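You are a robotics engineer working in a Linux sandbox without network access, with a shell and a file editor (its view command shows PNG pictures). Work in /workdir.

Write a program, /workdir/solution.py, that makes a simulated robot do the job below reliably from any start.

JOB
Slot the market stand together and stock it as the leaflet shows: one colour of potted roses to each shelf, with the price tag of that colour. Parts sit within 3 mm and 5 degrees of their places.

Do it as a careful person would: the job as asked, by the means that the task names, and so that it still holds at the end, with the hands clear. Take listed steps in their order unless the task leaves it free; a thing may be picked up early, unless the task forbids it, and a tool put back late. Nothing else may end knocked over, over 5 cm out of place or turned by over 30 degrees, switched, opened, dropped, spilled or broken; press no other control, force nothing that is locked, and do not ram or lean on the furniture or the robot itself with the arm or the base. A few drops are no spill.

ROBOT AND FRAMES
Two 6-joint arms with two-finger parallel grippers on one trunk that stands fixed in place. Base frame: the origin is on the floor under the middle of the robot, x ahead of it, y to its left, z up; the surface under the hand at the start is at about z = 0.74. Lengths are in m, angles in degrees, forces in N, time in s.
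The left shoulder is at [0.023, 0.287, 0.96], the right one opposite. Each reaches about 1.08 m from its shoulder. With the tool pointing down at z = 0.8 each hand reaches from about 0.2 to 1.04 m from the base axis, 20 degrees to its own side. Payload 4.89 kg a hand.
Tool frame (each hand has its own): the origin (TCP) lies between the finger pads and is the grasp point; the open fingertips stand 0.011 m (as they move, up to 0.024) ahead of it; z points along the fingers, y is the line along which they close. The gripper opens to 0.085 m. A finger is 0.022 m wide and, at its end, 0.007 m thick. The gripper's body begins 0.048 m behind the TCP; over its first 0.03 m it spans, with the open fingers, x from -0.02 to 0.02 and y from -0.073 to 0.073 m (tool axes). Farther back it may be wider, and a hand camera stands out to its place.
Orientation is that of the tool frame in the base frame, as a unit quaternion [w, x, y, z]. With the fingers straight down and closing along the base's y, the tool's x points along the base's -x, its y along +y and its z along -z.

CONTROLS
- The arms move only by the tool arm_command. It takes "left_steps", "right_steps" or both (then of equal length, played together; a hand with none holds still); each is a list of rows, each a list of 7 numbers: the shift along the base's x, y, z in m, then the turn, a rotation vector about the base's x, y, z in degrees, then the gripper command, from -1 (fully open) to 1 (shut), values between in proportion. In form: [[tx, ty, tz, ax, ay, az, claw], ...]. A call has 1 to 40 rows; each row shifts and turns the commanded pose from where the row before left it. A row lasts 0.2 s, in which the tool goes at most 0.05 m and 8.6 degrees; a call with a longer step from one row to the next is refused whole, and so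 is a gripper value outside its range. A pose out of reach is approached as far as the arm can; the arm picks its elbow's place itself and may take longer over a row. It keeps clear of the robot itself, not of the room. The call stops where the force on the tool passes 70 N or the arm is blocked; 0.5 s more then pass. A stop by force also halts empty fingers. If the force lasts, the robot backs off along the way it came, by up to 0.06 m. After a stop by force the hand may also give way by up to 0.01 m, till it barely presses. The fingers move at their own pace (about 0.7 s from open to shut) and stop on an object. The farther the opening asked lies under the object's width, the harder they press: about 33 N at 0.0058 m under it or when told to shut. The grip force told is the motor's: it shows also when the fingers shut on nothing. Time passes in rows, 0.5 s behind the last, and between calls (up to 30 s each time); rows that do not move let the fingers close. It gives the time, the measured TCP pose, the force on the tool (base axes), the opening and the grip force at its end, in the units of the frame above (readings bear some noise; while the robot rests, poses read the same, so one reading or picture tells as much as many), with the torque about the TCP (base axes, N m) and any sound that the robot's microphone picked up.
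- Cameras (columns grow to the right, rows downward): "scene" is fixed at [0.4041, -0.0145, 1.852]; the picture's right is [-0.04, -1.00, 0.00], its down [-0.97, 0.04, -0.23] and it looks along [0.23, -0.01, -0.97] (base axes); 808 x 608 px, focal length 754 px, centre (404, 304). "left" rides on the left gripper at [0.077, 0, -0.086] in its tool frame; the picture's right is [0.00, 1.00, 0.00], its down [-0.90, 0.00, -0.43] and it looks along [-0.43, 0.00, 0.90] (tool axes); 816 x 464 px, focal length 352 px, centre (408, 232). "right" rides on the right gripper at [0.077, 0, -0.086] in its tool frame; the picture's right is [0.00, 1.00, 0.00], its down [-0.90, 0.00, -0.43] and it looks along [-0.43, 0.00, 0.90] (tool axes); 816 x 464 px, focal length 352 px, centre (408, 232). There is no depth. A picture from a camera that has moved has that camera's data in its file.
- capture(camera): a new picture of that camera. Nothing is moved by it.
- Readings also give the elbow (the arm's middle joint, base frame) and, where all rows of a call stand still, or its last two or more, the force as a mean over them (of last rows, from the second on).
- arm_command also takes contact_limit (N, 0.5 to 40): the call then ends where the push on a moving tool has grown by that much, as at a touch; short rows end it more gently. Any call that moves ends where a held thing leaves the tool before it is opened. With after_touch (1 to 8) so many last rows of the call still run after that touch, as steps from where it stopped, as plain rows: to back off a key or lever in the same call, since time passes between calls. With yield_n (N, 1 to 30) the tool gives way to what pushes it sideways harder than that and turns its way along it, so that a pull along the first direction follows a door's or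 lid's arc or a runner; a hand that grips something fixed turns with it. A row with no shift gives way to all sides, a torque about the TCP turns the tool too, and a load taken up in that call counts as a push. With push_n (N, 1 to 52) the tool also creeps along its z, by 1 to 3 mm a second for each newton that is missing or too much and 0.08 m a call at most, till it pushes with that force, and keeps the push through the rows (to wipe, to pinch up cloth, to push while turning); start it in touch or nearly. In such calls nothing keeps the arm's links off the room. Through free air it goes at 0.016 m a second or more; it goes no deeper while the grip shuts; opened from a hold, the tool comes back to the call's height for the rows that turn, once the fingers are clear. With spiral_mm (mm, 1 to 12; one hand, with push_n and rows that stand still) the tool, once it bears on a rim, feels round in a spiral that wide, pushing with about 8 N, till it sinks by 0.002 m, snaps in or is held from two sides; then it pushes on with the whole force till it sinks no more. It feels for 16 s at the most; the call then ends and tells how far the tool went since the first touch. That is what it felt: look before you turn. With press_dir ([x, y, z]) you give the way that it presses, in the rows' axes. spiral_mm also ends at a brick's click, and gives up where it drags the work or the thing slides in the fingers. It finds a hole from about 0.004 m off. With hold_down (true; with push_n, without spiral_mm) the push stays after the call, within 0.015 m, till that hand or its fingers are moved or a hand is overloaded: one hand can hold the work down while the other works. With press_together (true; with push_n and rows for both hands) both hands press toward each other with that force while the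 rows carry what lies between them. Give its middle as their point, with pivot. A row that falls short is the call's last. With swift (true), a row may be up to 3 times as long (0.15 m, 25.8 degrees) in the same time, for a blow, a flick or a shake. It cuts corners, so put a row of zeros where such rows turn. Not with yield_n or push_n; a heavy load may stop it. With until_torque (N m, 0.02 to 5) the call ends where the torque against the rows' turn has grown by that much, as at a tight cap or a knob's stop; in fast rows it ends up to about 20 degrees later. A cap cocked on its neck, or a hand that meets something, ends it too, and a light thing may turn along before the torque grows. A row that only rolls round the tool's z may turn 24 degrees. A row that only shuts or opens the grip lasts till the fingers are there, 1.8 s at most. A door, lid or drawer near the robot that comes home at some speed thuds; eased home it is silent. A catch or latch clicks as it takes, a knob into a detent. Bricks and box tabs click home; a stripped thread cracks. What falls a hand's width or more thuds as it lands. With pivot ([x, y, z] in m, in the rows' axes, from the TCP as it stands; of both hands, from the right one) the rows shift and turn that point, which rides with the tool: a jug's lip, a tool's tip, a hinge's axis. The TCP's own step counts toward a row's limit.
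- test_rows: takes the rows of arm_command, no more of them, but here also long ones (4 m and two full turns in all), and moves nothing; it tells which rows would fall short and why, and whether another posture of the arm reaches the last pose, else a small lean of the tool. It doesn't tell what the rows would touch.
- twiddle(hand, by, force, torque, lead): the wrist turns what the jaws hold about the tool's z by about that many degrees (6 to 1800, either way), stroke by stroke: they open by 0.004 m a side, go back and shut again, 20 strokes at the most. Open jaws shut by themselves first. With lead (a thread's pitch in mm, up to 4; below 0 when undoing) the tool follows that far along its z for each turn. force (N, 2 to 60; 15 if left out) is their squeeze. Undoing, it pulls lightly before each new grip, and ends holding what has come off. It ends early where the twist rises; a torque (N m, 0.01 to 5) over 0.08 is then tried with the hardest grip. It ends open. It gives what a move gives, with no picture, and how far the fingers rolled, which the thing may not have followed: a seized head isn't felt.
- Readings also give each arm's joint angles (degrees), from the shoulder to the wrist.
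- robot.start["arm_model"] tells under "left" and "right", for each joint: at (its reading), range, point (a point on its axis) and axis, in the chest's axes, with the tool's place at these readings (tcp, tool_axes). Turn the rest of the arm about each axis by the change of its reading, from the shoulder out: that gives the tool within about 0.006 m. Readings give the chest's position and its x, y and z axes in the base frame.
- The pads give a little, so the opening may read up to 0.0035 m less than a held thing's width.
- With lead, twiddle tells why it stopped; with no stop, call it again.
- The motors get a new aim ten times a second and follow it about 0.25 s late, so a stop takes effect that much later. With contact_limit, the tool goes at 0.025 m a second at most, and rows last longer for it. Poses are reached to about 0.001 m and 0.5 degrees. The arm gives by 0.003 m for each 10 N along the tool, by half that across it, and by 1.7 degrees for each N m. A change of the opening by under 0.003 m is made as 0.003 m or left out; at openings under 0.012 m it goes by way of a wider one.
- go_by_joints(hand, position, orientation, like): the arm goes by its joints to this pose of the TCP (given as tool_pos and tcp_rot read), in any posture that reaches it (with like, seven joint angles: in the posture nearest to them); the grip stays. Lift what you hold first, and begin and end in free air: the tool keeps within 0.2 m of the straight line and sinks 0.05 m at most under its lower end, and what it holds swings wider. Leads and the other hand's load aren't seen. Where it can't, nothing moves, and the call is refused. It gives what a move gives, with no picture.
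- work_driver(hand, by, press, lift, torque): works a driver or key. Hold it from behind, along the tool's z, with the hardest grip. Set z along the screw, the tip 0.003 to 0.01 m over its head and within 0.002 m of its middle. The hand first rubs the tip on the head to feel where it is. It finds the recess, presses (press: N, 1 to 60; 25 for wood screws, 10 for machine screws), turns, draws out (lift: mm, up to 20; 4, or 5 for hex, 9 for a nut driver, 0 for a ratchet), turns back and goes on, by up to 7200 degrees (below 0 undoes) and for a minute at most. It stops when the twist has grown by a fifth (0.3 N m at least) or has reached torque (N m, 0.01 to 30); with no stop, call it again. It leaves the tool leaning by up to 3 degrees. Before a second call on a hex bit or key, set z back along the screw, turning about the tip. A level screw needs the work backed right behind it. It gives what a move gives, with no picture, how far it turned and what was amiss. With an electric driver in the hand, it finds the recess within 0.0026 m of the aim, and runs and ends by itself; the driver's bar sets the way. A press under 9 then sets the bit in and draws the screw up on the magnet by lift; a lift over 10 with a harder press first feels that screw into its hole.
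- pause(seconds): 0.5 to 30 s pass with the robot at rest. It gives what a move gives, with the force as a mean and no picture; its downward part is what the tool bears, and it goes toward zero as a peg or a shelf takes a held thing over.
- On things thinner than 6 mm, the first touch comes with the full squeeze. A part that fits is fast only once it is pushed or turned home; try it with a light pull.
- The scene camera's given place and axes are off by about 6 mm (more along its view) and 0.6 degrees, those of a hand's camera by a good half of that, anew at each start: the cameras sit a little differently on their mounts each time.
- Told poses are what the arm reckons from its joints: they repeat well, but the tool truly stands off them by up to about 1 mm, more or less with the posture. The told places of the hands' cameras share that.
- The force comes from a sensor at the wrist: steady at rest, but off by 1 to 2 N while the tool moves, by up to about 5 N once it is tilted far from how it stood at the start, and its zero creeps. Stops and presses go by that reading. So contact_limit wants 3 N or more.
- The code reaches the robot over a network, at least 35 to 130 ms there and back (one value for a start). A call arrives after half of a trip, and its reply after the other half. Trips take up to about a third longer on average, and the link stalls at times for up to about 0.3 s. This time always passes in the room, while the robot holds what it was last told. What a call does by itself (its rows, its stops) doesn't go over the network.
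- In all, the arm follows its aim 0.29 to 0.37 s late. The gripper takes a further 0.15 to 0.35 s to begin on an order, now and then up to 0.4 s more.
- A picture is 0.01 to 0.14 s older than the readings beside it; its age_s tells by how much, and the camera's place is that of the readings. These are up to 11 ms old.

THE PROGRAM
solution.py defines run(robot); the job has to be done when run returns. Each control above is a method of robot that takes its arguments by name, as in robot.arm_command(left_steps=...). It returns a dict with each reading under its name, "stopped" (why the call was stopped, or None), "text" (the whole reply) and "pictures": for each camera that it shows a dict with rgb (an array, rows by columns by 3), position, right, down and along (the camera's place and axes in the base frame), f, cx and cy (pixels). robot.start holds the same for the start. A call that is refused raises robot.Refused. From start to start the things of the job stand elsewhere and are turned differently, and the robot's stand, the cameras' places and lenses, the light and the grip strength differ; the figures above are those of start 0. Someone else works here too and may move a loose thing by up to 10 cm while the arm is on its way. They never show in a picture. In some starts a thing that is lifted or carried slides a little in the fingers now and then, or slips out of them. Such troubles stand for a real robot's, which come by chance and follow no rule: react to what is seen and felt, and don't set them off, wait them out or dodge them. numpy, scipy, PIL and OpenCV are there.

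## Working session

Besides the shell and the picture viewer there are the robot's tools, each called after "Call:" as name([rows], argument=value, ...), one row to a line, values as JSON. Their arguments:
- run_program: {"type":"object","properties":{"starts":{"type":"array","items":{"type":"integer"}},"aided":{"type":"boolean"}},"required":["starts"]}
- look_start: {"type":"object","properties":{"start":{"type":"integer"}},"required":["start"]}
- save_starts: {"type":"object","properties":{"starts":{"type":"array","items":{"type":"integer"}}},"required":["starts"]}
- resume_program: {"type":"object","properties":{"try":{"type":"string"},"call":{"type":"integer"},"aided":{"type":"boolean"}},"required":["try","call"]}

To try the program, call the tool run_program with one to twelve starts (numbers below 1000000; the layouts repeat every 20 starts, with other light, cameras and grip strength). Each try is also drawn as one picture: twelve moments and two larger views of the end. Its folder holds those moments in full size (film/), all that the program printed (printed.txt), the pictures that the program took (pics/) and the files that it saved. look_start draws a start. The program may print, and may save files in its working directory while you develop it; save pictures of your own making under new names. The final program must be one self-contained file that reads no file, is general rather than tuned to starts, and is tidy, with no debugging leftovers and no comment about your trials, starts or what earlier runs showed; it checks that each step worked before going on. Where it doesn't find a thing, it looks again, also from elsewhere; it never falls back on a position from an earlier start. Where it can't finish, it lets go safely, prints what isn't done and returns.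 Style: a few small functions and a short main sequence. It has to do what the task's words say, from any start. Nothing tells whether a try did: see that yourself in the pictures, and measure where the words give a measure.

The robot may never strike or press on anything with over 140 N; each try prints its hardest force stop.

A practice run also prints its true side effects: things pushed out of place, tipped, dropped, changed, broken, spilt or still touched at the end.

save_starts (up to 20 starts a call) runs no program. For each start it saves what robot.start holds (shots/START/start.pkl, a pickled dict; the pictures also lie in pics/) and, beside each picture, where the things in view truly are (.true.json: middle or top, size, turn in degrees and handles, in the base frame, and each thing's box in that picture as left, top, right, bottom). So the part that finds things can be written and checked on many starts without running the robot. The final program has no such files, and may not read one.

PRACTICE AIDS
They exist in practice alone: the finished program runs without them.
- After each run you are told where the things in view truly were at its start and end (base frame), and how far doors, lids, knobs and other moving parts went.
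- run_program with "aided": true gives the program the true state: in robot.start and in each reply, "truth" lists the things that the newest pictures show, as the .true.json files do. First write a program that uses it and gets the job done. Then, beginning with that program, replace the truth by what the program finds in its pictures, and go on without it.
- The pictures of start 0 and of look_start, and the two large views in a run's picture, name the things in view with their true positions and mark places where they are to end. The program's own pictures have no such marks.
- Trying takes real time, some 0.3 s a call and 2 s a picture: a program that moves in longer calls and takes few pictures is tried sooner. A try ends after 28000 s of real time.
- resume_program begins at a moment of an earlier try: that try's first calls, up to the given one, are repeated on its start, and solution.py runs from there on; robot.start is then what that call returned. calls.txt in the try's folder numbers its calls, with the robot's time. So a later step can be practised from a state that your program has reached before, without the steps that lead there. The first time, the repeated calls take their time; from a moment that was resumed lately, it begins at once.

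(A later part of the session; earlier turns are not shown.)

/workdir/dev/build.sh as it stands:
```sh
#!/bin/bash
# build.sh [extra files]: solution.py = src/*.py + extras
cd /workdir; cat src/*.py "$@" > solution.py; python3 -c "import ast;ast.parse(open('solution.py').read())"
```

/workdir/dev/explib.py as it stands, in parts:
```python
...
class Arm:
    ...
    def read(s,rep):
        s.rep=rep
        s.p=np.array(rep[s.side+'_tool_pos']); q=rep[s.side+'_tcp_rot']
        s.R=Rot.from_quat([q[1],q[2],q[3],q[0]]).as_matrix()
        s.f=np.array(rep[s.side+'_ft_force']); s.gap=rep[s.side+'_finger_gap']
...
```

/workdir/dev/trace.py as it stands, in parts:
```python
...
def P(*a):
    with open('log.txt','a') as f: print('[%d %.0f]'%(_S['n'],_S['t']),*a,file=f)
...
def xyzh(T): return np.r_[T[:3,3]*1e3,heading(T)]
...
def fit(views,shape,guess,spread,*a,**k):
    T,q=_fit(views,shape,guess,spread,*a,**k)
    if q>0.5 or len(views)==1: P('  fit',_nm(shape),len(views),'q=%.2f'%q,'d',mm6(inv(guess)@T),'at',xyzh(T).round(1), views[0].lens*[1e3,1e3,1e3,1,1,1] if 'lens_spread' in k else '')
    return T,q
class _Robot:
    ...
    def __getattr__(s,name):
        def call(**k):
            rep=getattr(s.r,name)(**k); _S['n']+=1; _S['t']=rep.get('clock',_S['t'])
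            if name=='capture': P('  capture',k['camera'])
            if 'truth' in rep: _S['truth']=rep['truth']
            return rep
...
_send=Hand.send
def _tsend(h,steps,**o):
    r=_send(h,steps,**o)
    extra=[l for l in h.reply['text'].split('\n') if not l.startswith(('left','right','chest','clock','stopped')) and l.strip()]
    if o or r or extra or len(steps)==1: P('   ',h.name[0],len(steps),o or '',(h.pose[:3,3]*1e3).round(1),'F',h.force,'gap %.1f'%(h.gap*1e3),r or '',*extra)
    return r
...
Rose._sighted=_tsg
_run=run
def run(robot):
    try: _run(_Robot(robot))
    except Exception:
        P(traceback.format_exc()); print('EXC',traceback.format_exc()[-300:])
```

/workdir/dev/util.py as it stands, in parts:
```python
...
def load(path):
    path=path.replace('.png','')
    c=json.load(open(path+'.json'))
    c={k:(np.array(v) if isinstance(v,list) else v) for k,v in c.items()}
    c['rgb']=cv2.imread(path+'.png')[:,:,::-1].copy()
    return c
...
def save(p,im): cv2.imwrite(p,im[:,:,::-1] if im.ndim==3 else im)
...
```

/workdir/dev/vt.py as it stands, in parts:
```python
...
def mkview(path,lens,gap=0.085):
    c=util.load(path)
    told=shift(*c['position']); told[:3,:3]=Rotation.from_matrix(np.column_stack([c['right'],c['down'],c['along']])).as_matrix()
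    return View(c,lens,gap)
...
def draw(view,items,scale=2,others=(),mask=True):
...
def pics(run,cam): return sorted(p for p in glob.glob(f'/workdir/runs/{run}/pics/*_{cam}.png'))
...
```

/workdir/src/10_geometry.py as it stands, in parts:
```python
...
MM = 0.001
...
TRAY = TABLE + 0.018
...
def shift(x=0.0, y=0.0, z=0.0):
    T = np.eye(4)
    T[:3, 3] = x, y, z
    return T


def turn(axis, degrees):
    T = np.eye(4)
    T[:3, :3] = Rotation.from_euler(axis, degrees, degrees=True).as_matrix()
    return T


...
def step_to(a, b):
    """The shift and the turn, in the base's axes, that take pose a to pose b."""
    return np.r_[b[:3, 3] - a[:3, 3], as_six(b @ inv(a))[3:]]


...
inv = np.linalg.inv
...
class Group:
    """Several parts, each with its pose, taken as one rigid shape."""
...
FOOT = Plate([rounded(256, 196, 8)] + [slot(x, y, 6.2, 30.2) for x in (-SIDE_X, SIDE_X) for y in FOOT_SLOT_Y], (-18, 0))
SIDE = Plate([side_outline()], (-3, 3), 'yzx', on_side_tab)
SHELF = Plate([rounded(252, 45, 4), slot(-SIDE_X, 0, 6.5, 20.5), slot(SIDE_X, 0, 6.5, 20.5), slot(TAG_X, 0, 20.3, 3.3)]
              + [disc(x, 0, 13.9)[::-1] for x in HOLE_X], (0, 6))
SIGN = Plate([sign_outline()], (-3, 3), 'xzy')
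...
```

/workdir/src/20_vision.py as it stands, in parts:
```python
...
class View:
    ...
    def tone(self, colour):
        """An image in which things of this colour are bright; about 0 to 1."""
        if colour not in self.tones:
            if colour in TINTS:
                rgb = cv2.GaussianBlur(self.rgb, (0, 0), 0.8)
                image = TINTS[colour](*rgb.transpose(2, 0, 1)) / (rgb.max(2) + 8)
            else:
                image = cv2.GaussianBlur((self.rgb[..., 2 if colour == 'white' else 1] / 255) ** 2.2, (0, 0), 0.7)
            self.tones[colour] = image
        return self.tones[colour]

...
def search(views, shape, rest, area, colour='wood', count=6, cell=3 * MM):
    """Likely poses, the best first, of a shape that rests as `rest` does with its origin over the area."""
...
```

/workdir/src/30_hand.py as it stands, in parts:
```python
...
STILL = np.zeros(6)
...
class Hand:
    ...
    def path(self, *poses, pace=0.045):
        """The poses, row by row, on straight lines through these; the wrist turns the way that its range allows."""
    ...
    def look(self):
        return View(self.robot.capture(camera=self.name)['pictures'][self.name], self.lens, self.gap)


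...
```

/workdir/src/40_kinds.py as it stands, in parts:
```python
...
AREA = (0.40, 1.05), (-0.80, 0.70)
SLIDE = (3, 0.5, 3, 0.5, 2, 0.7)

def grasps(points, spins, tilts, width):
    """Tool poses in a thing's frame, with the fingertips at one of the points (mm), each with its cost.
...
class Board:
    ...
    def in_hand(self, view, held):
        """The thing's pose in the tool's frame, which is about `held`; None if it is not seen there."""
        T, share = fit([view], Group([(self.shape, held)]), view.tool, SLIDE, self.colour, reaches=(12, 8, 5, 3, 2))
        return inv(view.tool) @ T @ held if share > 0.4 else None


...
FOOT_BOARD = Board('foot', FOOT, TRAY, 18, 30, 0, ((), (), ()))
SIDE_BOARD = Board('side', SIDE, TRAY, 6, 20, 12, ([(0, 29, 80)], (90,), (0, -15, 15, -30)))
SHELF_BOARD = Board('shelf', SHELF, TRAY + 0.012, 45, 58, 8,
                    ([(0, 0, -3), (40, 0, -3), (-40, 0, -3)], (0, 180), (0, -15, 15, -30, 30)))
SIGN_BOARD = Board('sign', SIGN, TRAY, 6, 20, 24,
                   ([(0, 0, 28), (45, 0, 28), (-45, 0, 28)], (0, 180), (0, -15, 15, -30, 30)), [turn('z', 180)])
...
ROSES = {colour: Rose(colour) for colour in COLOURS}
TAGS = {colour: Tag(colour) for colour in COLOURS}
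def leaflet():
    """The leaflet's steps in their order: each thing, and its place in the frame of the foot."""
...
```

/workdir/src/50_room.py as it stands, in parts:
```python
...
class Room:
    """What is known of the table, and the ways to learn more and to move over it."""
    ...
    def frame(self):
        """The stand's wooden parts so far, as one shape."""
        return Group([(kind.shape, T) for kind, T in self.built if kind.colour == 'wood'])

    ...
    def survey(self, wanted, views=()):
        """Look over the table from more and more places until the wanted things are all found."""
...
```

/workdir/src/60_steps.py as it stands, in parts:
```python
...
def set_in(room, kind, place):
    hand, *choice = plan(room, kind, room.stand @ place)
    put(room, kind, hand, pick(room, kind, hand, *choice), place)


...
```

```bash
cd /workdir/dev && cat > t8.py <<'E'
from vt import *
run='010_start0'
print([os.path.basename(p) for p in pics(run,'right')]); print([os.path.basename(p) for p in pics(run,'left')])
LL=np.array([-0.56e-3,2.1e-3,3.54e-3,-0.14,0.24,0.17]); RL=np.array([0.74e-3,1.57e-3,-2.49e-3,-0.21,-0.37,-0.14])
S=shift(0.6742,0.1941,0.7586)@turn('z',-175.5)
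ims=[]
for p in pics(run,'left')[1:7]:
    v=mkview(p,LL); ims.append(draw(v,[(SIGN,S)],1))
util.save('v.png',np.vstack([np.hstack(ims[i:i+2]) for i in (0,2,4)]))
ims=[]
held=inv(SIDE_BOARD.grasps[0][1])
for n in (61,66,68,84):
    v=mkview(f'/workdir/runs/{run}/pics/{n:03d}_right.png',RL,0.02 if n==61 else 0.006)
    ims.append(draw(v,[(SIDE,v.tool@held if n>61 else shift(0.6804,-0.4398,0.7587)@turn('z',-90.2))],3)[:,900:1550])
util.save('v2.png',np.hstack(ims))
E
python3 t8.py
```

```text
['000_right.png', '024_right.png', '026_right.png', '029_right.png', '031_right.png', '034_right.png', '036_right.png', '039_right.png', '041_right.png', '044_right.png', '046_right.png', '048_right.png', '051_right.png', '054_right.png', '056_right.png', '059_right.png', '075_right.png', '082_right.png', '084_right.png', '092_right.png', '094_right.png', '100_right.png', '103_right.png', '109_right.png']
['000_left.png', '003_left.png', '006_left.png', '008_left.png', '010_left.png', '013_left.png', '015_left.png', '018_left.png', '020_left.png', '063_left.png', '065_left.png', '068_left.png', '070_left.png', '114_left.png', '120_left.png', '122_left.png']Traceback (most recent call last):
  File "/workdir/dev/t8.py", line 13, in <module>
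    v=mkview(f'/workdir/runs/{run}/pics/{n:03d}_right.png',RL,0.02 if n==61 else 0.006)
  File "/workdir/dev/vt.py", line 7, in mkview
    c=util.load(path)
  File "/workdir/dev/util.py", line 4, in load
    c=json.load(open(path+'.json'))
                ~~~~^^^^^^^^^^^^^^
FileNotFoundError: [Errno 2] No such file or directory: '/workdir/runs/010_start0/pics/061_right.json'
```

View /workdir/dev/v.png

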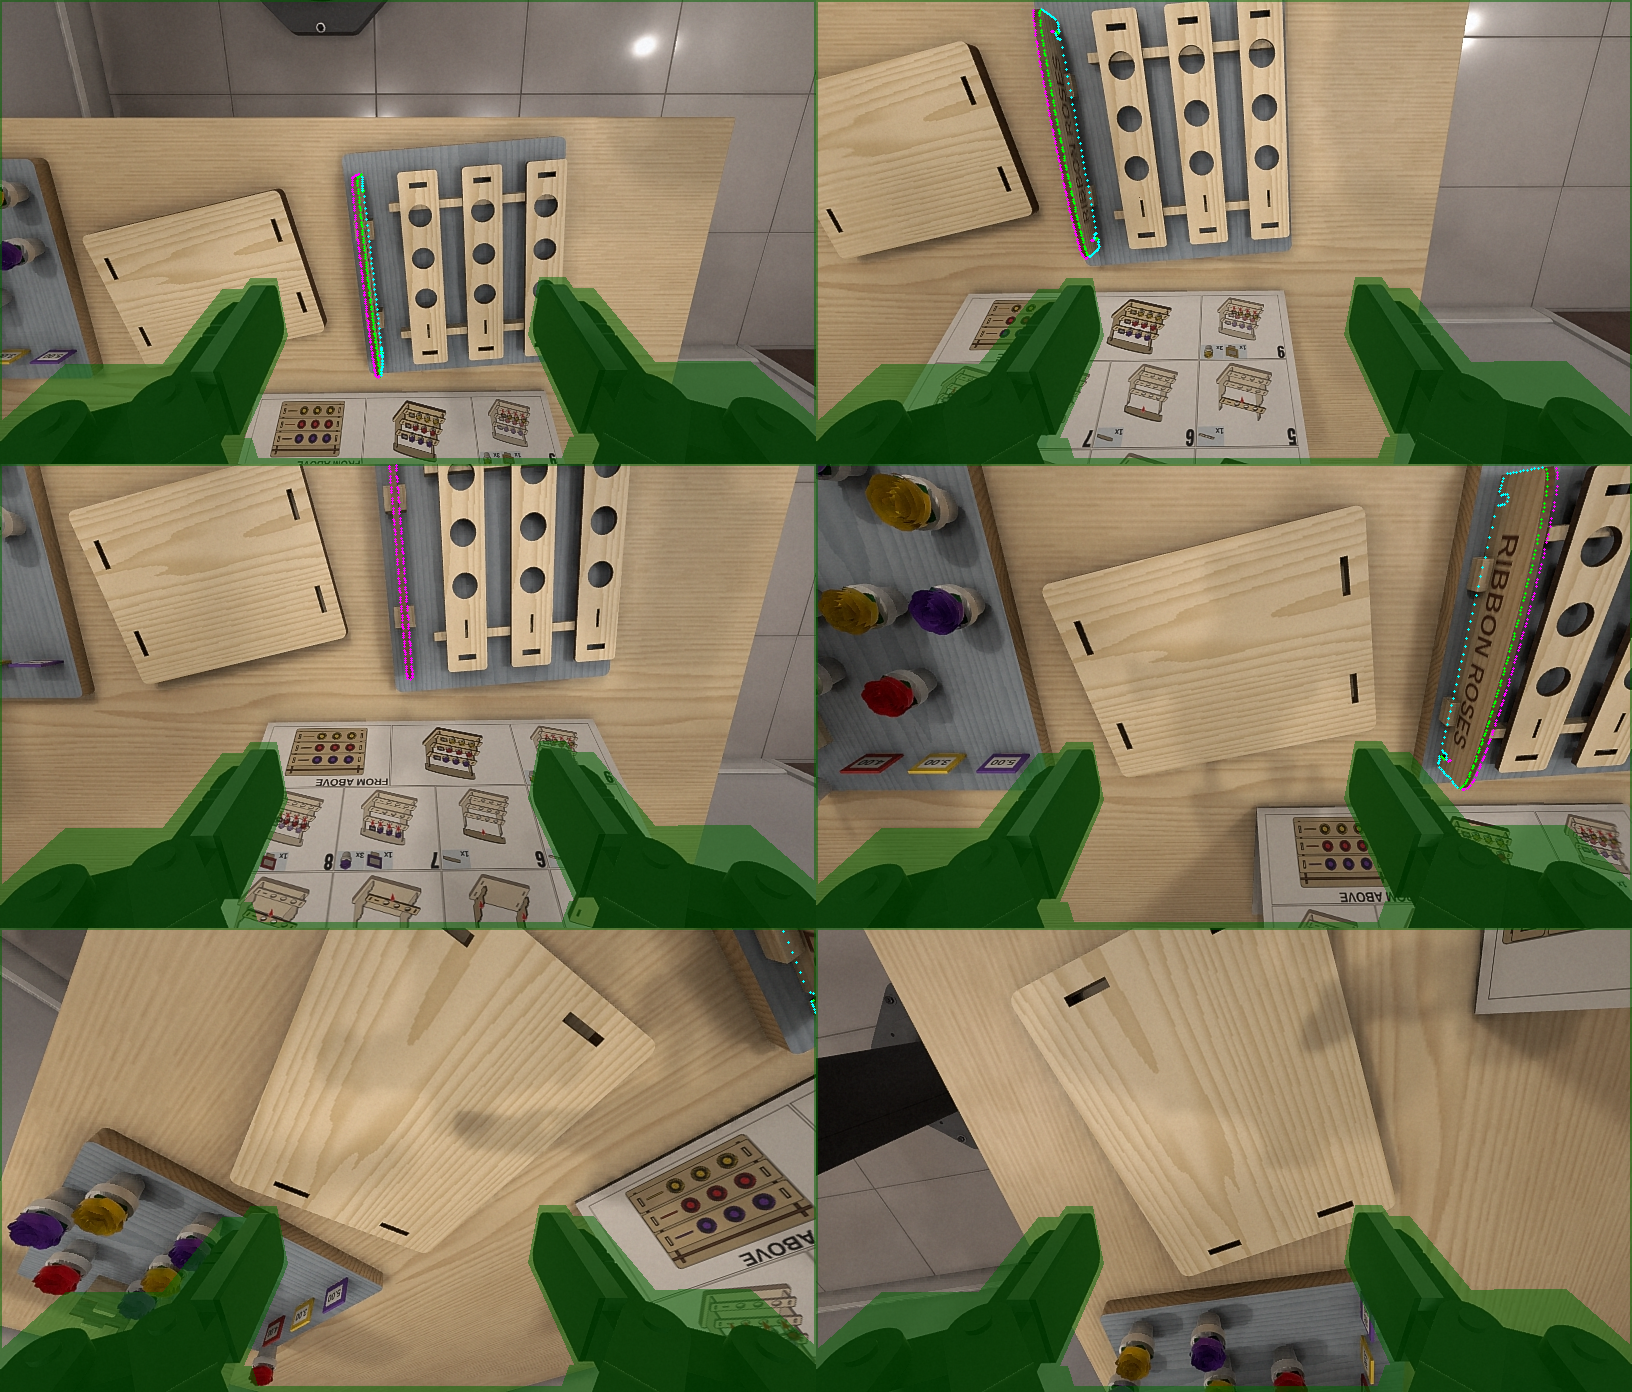

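View /workdir/dev/v2.png

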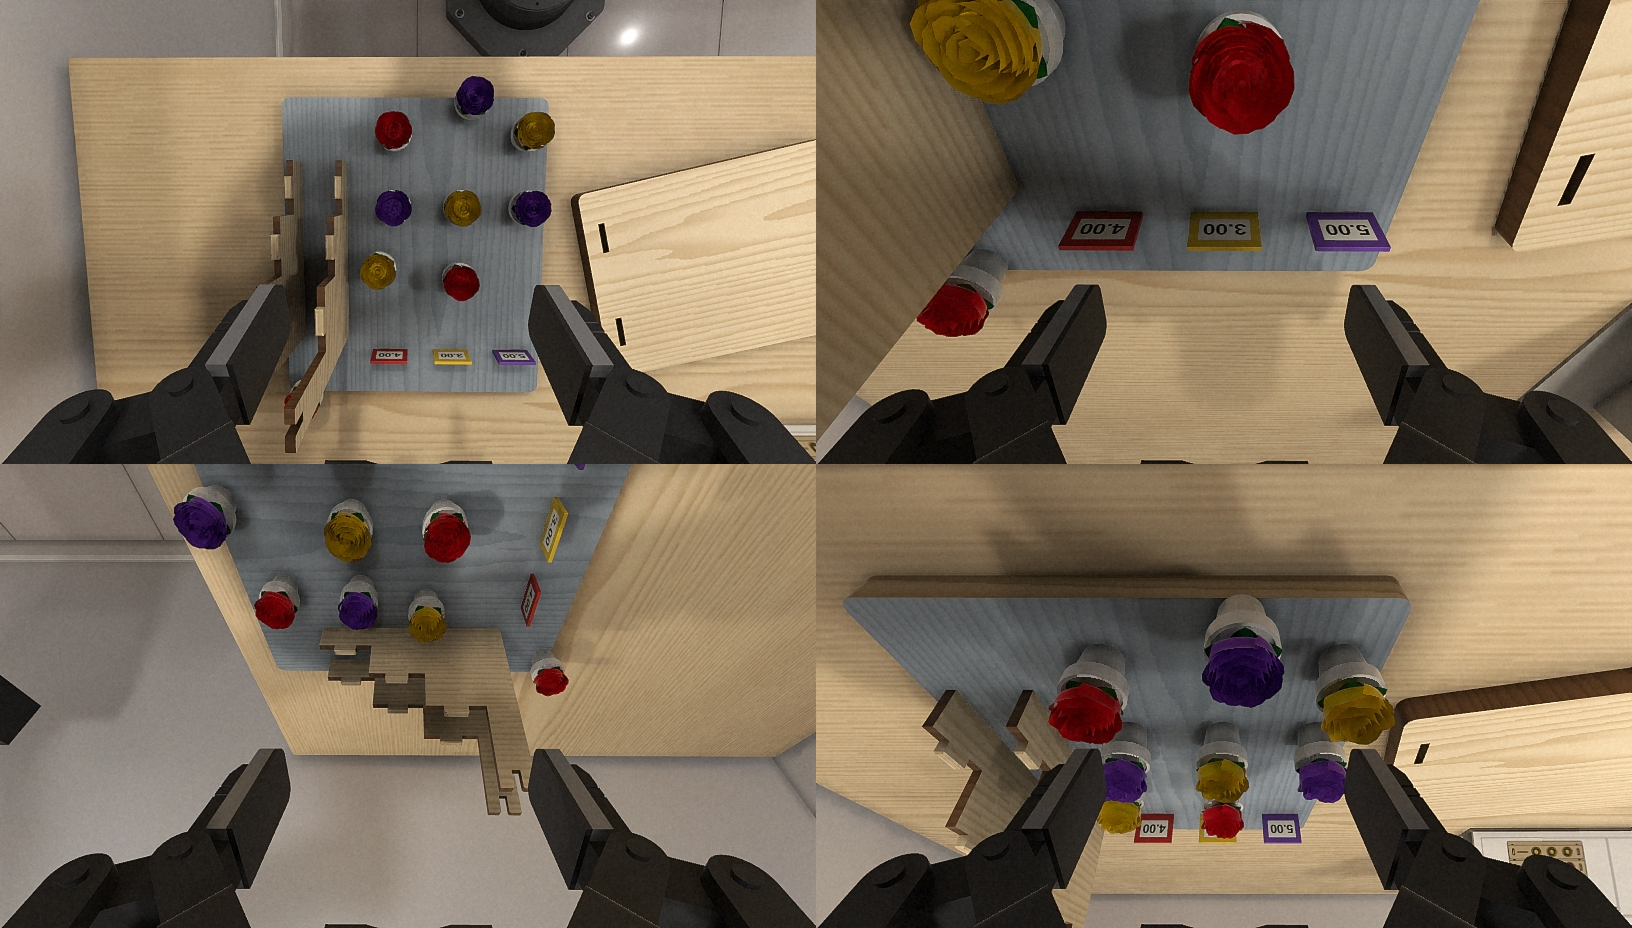

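```bash
cd /workdir/dev && sed -i "s/if name=='capture': P('  capture',k\['camera'\])/if name=='capture': _S[k['camera']]=_S.get(k['camera'],0)+1; P('  capture',k['camera'],'#%d'%_S[k['camera']],'gap %.1f'%(1e3*_S.get('gap'+k['camera'],0.085)))\n            for c in ('left','right'): _S['gap'+c]=rep.get(c+'_finger_gap',_S.get('gap'+c,0.085))/" trace.py && cat > t8.py <<'E'
from vt import *
run='010_start0'
LL=np.array([-0.56e-3,2.1e-3,3.54e-3,-0.14,0.24,0.17]); RL=np.array([0.74e-3,1.57e-3,-2.49e-3,-0.21,-0.37,-0.14])
ims=[]
held=inv(SIDE_BOARD.grasps[0][1])
for n in (75,82,84,103):
    v=mkview(f'/workdir/runs/{run}/pics/{n:03d}_right.png',RL,0.02 if n==75 else 0.006)
    a=draw(v,[(SIDE,v.tool@held if n>75 else shift(0.6804,-0.4398,0.7587)@turn('z',-90.2))],3,mask=False)[:1150,1100:1350]
    ims+= [draw(v,[],3,mask=False)[:1150,1100:1350],a]
util.save('v2.png',np.hstack(ims))
S=shift(0.6742,0.1941,0.7586)@turn('z',-175.5)
L=[mkview(p,LL) for p in pics(run,'left')[1:9]]; R=[mkview(p,RL) for p in pics(run,'right')[1:9]]
for w in ((0,1,0),(0,.5,.5),(0,0,1)):
    for v in L+R: v.tones['wood']=cv2.GaussianBlur((v.rgb/255)**2.2@np.float32(w),(0,0),0.7)
    print(w,[round(fit(L+R,sh,T,(1,1,1,0,0,.5))[1],2) for sh,T in ((SIGN,S),(SIDE,shift(.681,-.395,.7586)@turn('z',-90.2)),(SHELF,shift(.663,.334,.77)@turn('z',4.5)),(FOOT,shift(.6915,-.016,.758)@turn('z',-76.8)))])
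    for V in (L+R,L,L[:3]):
        print([xyzh(T)[[0,1,3]].round().tolist() for T in search(V,SIGN,shift(z=TRAY),AREA,count=5)])
E
python3 t8.py
```

```text
(0, 1, 0) [0.64, 0.71, 0.65, 0.74]
[[685.0, 196.0, 4.0], [661.0, 193.0, -175.0], [775.0, -635.0, 0.0], [637.0, -635.0, 179.0], [721.0, -635.0, 0.0]]
[[673.0, 193.0, 4.0], [700.0, 196.0, -175.0], [646.0, 190.0, 6.0], [976.0, 25.0, -175.0], [661.0, 427.0, -175.0]]
[[778.0, 43.0, 103.0], [784.0, 19.0, 103.0], [772.0, 67.0, 103.0], [790.0, -5.0, 103.0], [673.0, 193.0, -175.0]]
(0, 0.5, 0.5) [0.66, 0.7, 0.66, 0.74]
[[691.0, 196.0, 4.0], [664.0, 193.0, -175.0], [775.0, -635.0, 0.0], [721.0, -635.0, 0.0], [694.0, -635.0, 0.0]]
[[673.0, 193.0, 4.0], [700.0, 196.0, -175.0], [646.0, 190.0, 6.0], [733.0, 199.0, -175.0], [619.0, 190.0, 4.0]]
[[781.0, 31.0, 103.0], [673.0, 193.0, -175.0], [775.0, 55.0, 103.0], [700.0, 196.0, -175.0], [787.0, 7.0, 103.0]]
(0, 0, 1) [0.66, 0.69, 0.67, 0.74]
[[664.0, 193.0, -175.0], [691.0, 196.0, 4.0], [637.0, -635.0, 179.0], [694.0, -635.0, 0.0], [721.0, -635.0, 0.0]]
[[673.0, 193.0, 4.0], [700.0, 196.0, -175.0], [646.0, 190.0, 6.0], [733.0, 199.0, -175.0], [619.0, 190.0, 4.0]]
[[673.0, 193.0, -175.0], [700.0, 196.0, -175.0], [781.0, 31.0, 103.0], [775.0, 55.0, 103.0], [646.0, 193.0, 4.0]]
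```

View /workdir/dev/v2.png

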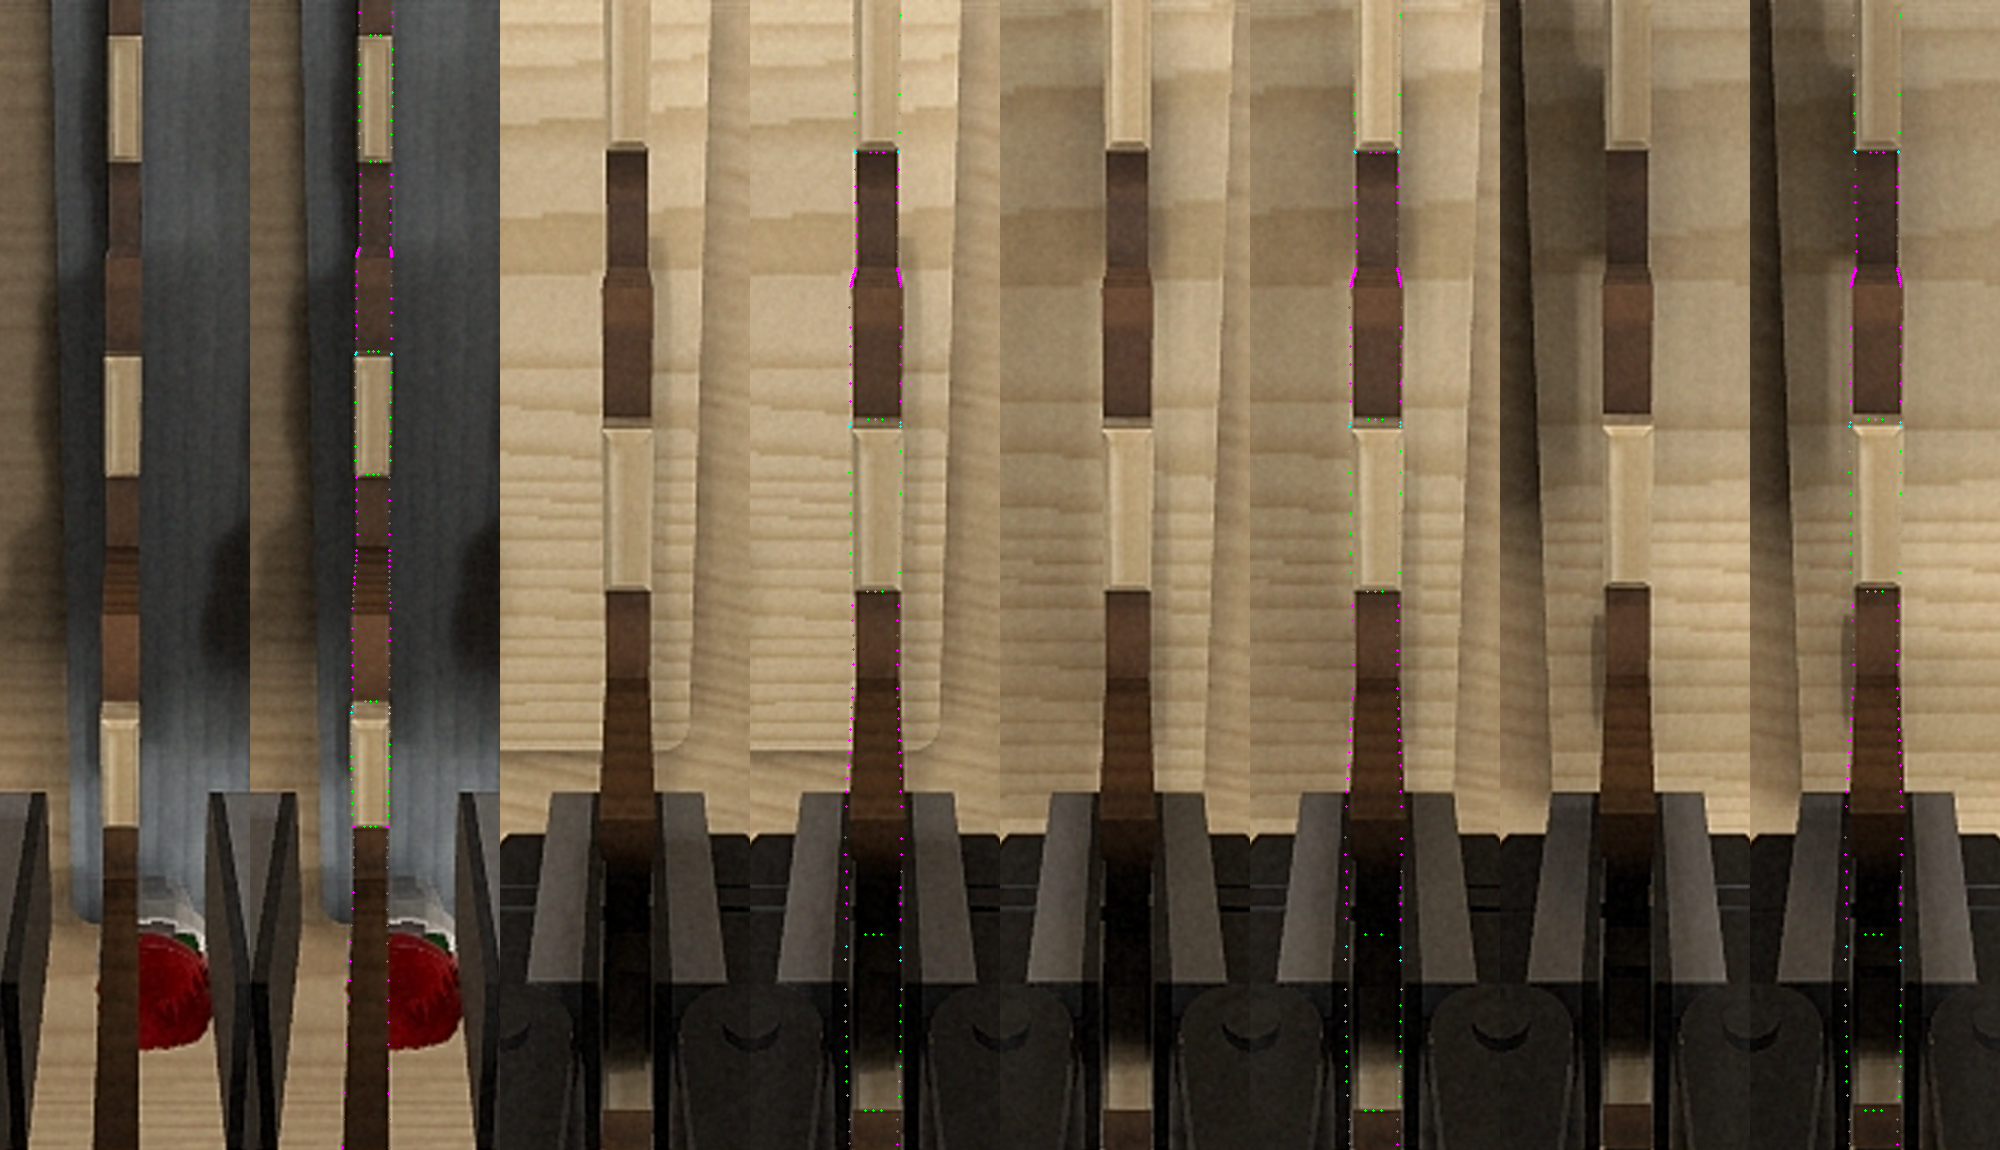

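```bash
cd /workdir && python3 - <<'E'
p='src/20_vision.py'
s=open(p).read()
s=s.replace("""                image = cv2.GaussianBlur((self.rgb[..., 2 if colour == 'white' else 1] / 255) ** 2.2, (0, 0), 0.7)""","""                light = (self.rgb[..., 2 if colour == 'white' else 1:] / 255) ** 2.2
                image = cv2.GaussianBlur(light.mean(2), (0, 0), 0.7)""")
open(p,'w').write(s)
p='src/40_kinds.py'
s=open(p).read()
s=s.replace("SLIDE = (3, 0.5, 3, 0.5, 2, 0.7)","FIRM, SLID = (0.4, 0.5, 0.2, 0.3, 0.1, 0.7), (4, 0.5, 4, 0.5, 4, 0.7)")
s=s.replace("""        T, share = fit([view], Group([(self.shape, held)]), view.tool, SLIDE, self.colour, reaches=(12, 8, 5, 3, 2))
        return""","""        shape = Group([(self.shape, held)])
        T, share = fit([view], shape, view.tool, SLID, self.colour, reaches=(12, 8, 5, 3, 2))
        T, share = fit([view], shape, view.tool, FIRM, self.colour, reaches=(5, 3, 2))
        return""")
open(p,'w').write(s)
p='dev/trace.py'
s=open(p).read()
s=s.replace("'F',h.force,","'F',h.force,'M',np.array(h.reply[h.name+'_moment']),")
s=s[:s.index("_run=run")]+'''_run=run
_RESUME=None
def _restore(robot,path):
    st=pickle.load(open(path,'rb'))
    if 'arm_model' not in robot.start: robot.start['arm_model']=pickle.load(open('/workdir/shots/0/start.pkl','rb'))['arm_model']
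    room=Room(robot)
    kinds={k.name:k for k in [FOOT_BOARD,SIDE_BOARD,SHELF_BOARD,SIGN_BOARD,*ROSES.values(),*TAGS.values()]}
    room.stand=st['stand']; room.built=[(kinds[n],T) for n,T in st['built']]; room.loose={kinds[n]:v for n,v in st['loose'].items()}
    for h,(lens,claw,bound,aim,ch) in zip(room.hands,st['hands']):
        h.lens[:]=lens; h.claw=claw; h.bound=bound; h.aim=aim; h.chain.__dict__.update(ch)
    return room
def _resumed(robot):
    room=_restore(robot,_RESUME); frame,stock=leaflet()
    n=len(room.built)-1
    for kind,place in frame[n:]: set_in(room,kind,place)
    if n<=6: room.survey([k for k,_ in stock])
    for kind,place in stock[max(n-6,0):]: set_in(room,kind,place)
def run(robot):
    try: (_resumed if _RESUME else _run)(_Robot(robot))
    except Exception:
        P(traceback.format_exc()); print('EXC',traceback.format_exc()[-200:])
'''
open(p,'w').write(s)
E
cat > dev/x5.py <<'E'
_RESUME='/workdir/runs/010_start0/state_90.pkl'
def insert(hand,seat,depth):
    P('  insert err',step_to(seat,hand.pose)*[1e3,1e3,1e3,1,1,1])
    f0=hand.force.copy(); m0=np.array(hand.reply[hand.name+'_moment'])
    step=0.004 if depth==18*MM else 0.002 if depth>0.02 else 0.001
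    for i in range(30):
        _send(hand,[np.array([0,0,-step,0,0,0]),STILL])
        e=step_to(seat,hand.pose)*[1e3,1e3,1e3,1,1,1]
        P('     step',e,'F',hand.force-f0,'M',np.array(hand.reply[hand.name+'_moment'])-m0)
        if hand.force[2]-f0[2]>10 or e[2]<-3: break
    hand.look()
    return e[2]<2
E
dev/build.sh dev/trace.py dev/x5.py; ls runs/010_start0
```

```text
calls.txt
film
film.png
log.txt
pics
printed.txt
solution.py
state_57.pkl
state_75.pkl
state_90.pkl
```

Call:
resume_program(try="010_start0", call=90, aided=true)

```text
start 0: the program ran to its end; ended at 202 s after 27 calls; force stops 0; side effects: ds shelf1 is still touched; picture: runs/011_start0/film.png
truly, at the start (base frame, m): stand foot middle [0.692, -0.016, 0.749], turned -77.0 degrees; stepped side middle [0.682, -0.396, 0.837], turned -90.0 degrees; stepped side middle [0.681, -0.441, 0.837], turned -90.0 degrees; stand shelf middle [0.658, 0.406, 0.773], turned 5.0 degrees; potted rose middle [0.637, -0.282, 0.782], turned -90.0 degrees; potted rose middle [0.569, -0.22, 0.782], turned -90.0 degrees; potted rose middle [0.695, -0.359, 0.782], turned -25.0 degrees; price tag middle [0.786, -0.288, 0.767], turned -90.0 degrees; stand shelf middle [0.664, 0.334, 0.773], turned 5.0 degrees; potted rose middle [0.569, -0.344, 0.782], turned -90.0 degrees; potted rose middle [0.823, -0.432, 0.782], turned -74.0 degrees; potted rose middle [0.705, -0.283, 0.782], turned -90.0 degrees; price tag middle [0.786, -0.35, 0.767], turned -90.0 degrees; stand shelf middle [0.67, 0.261, 0.773], turned 5.0 degrees; potted rose middle [0.637, -0.22, 0.782], turned -90.0 degrees; potted rose middle [0.54, -0.273, 0.782], turned 35.0 degrees
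truly, at the end (base frame, m): stand foot middle [0.691, -0.016, 0.749], turned -77.0 degrees; stepped side middle [0.718, -0.125, 0.837], turned -77.0 degrees; stepped side middle [0.666, 0.091, 0.837], turned -77.0 degrees; stand shelf middle [0.658, 0.406, 0.773], turned 5.0 degrees; potted rose middle [0.637, -0.282, 0.782], turned -90.0 degrees; potted rose middle [0.569, -0.22, 0.782], turned -90.0 degrees; potted rose middle [0.749, -0.318, 0.782], turned -6.0 degrees; price tag middle [0.786, -0.288, 0.767], turned -90.0 degrees; stand shelf middle [0.63, -0.03, 0.791], turned -77.0 degrees; potted rose middle [0.569, -0.344, 0.782], turned -90.0 degrees; potted rose middle [0.823, -0.432, 0.782], turned -74.0 degrees; potted rose middle [0.705, -0.283, 0.782], turned -90.0 degrees; price tag middle [0.786, -0.35, 0.767], turned -90.0 degrees; stand shelf middle [0.67, 0.261, 0.773], turned 5.0 degrees; potted rose middle [0.637, -0.22, 0.782], turned -90.0 degrees; potted rose middle [0.54, -0.273, 0.782], turned 35.0 degrees
EXC  ~~~^^^^^^^^^^^^^^^^^^^^^^^^^^^^^^^^^^^^^^^^^^^^^^^^^^^^^^^^^^
  File "solution.py", line 968, in put
    raise Trouble(f'the {kind.name} does not go in')
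<run_path>.Trouble: the shelf does not go in
```

```bash
cd /workdir; cat $(ls -d runs/*_start0 | tail -1)/log.txt | cut -c1-220
```

```text
[0 0] ===== shelf [  0. -62.  26.]
[0 0]   plan left at [663. 334. 771.   4.] grasp [-0.  0. 19.  0. -0.  0.] tool [663. 334. 789.   0.  -0.   4.]
[1 169]     l 1  [ 420.1  350.  1100.1] F [0.1 0.4 0. ] M [-0.04  0.02 -0.01] gap 58.5 
[4 174]   capture left #1 gap 58.5
[4 174]   fit SHELF 1 q=0.83 d [ 0.2  -0.34 -1.21  0.    0.    0.05] at [663.1 333.8 769.4   4.5] 
[5 176]     l 1  [663.1 333.9 823.4] F [0.1 0.7 0.6] M [-0.1   0.04 -0.01] gap 58.5 
[6 178]     l 9 {'contact_limit': 6} [663.6 333.9 788.2] F [-0.3  0.4  0.1] M [-0.05 -0.04  0.03] gap 58.5 
[7 180]     l 1  [663.6 333.9 788.4] F [-0.1  0.9  0. ] M [-0.11 -0.05  0.03] gap 44.8 
[9 184]   capture left #2 gap 44.8
[9 184]   fit held SHELF 1 q=0.90 d [-0.74  0.09 -0.23  0.07 -0.03  0.22] at [630.2 -31.8 871.2 103.3] 
[9 184]   fit held SHELF 1 q=0.90 d [-0.75  0.08 -0.2   0.03 -0.03  0.22] at [630.1 -31.8 871.2 103.4] 
[9 184]   fit stand 1 q=0.89 d [-1.55 -1.02 -1.06 -0.07  0.07  0.07] at [689.1 -14.7 758.  -76.4] 
[11 186]   capture left #3 gap 44.8
[11 186]   fit held SHELF 1 q=0.88 d [-0.   -0.   -0.04  0.01 -0.01  0.  ] at [628.  -28.9 815.3 104.1] 
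[11 186]   fit held SHELF 1 q=0.88 d [-0.01 -0.01 -0.03  0.   -0.    0.  ] at [628.  -28.9 815.3 104.1] 
[11 186]   fit stand 1 q=0.91 d [ 0.76  0.56 -0.74 -0.05  0.01 -0.25] at [689.8 -15.3 757.3 -76.7] 
[12 187]   insert err [ 0.17  0.14 10.73  0.14 -0.06 -0.07]
[13 188]      step [ 0.17  0.14 10.73  0.14 -0.06 -0.07] F [ 0.2 -0.2 -0.2] M [ 0.04  0.02 -0.01]
[14 189]      step [ 0.07  0.14  9.43  0.14 -0.06 -0.07] F [ 0.3 -0.1  0. ] M [ 0.03  0.04 -0.01]
[15 190]      step [ 0.27  0.04  8.23  0.14 -0.06 -0.07] F [-0.3 -0.3  0.3] M [ 0.06 -0.04  0.  ]
[16 191]      step [ 0.07  0.04  7.83 -0.   -0.24 -0.07] F [-0.2 -0.9  1.5] M [ 0.03 -0.07  0.  ]
[17 192]      step [ 0.17 -0.36  7.43 -0.09 -0.17 -0.07] F [-0.2 -0.7  3.2] M [-0.07 -0.07 -0.03]
[18 193]      step [ 0.37 -0.26  5.83 -0.09 -0.17 -0.07] F [-0.5 -0.7  1.7] M [-0.05 -0.13 -0.01]
[19 194]      step [ 0.47 -0.76  4.73 -0.16 -0.26 -0.07] F [-0.4 -0.6  1.6] M [-0.1  -0.1  -0.02]
[20 195]      step [ 0.47 -0.46  4.23 -0.04  0.08 -0.16] F [-0.8 -0.9  4. ] M [-0.08 -0.12 -0.03]
[21 196]      step [ 0.47 -0.76  4.23  0.05  0.01 -0.07] F [-0.8 -0.8  5.6] M [-0.09 -0.12 -0.01]
[22 198]      step [ 0.57 -0.96  4.13  0.05  0.01 -0.07] F [-1.7 -0.3  7.8] M [-0.03 -0.13  0.01]
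[23 199]      step [ 0.67 -0.96  3.83  0.03  0.17 -0.16] F [-1.4 -0.6  9.5] M [-0.03 -0.04 -0.04]
[24 200]      step [ 0.57 -0.66  3.63  0.03  0.17 -0.16] F [-1.  -0.6  8.5] M [-0.03 -0.01 -0.04]
[25 201]      step [ 0.57 -0.86  3.13  0.05  0.01 -0.07] F [0.5 0.1 9.6] M [-0.03 -0.05 -0.04]
[26 202]      step [ 0.57 -0.46  2.23  0.05  0.01 -0.16] F [-1.5 -0.1 11.6] M [-0.07 -0.09 -0.01]
[27 202]   capture left #4 gap 44.8
[27 202] TROUBLE in set_in the shelf does not go in
[27 202] Traceback (most recent call last):
  File "solution.py", line 1077, in run
    try: (_resumed if _RESUME else _run)(_Robot(robot))
         ~~~~~~~~~~~~~~~~~~~~~~~~~~~~~~~^^^^^^^^^^^^^^^
  File "solution.py", line 1073, in _resumed
    for kind,place in frame[n:]: set_in(room,kind,place)
                                 ~~~~~~^^^^^^^^^^^^^^^^^
  File "solution.py", line 1036, in g
    try: r=f(*a,**k)
           ~^^^^^^^^
  File "solution.py", line 981, in set_in
    put(room, kind, hand, pick(room, kind, hand, *choice), place)
    ~~~^^^^^^^^^^^^^^^^^^^^^^^^^^^^^^^^^^^^^^^^^^^^^^^^^^^^^^^^^^
  File "solution.py", line 968, in put
    raise Trouble(f'the {kind.name} does not go in')
<run_path>.Trouble: the shelf does not go in
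```

```bash
cd /workdir && ls src dev runs && wc -l src/*.py
```

```text
dev:
build.sh
explib.py
sheet.py
sheet_scene_0.png
sheet_scene_1.png
sheet_scene_2.png
sheet_scene_3.png
t1.py
t2.py
t3.py
t4.py
t5.py
t6.py
t7.py
t8.py
trace.py
util.py
v.png
v2.png
vt.py
x1.py
x2.py
x3.py
x4.py
x5.py
xlib.py

runs:
002_start1
003_start0
004_start0
004_start1
004_start11
004_start13
004_start2
004_start4
005_start0
006_start0
007_start0
008_start0
009_start0
010_start0
011_start0

src:
10_geometry.py
20_vision.py
30_hand.py
40_kinds.py
50_room.py
60_steps.py
  204 src/10_geometry.py
  275 src/20_vision.py
  140 src/30_hand.py
  129 src/40_kinds.py
  136 src/50_room.py
  113 src/60_steps.py
  997 total
```

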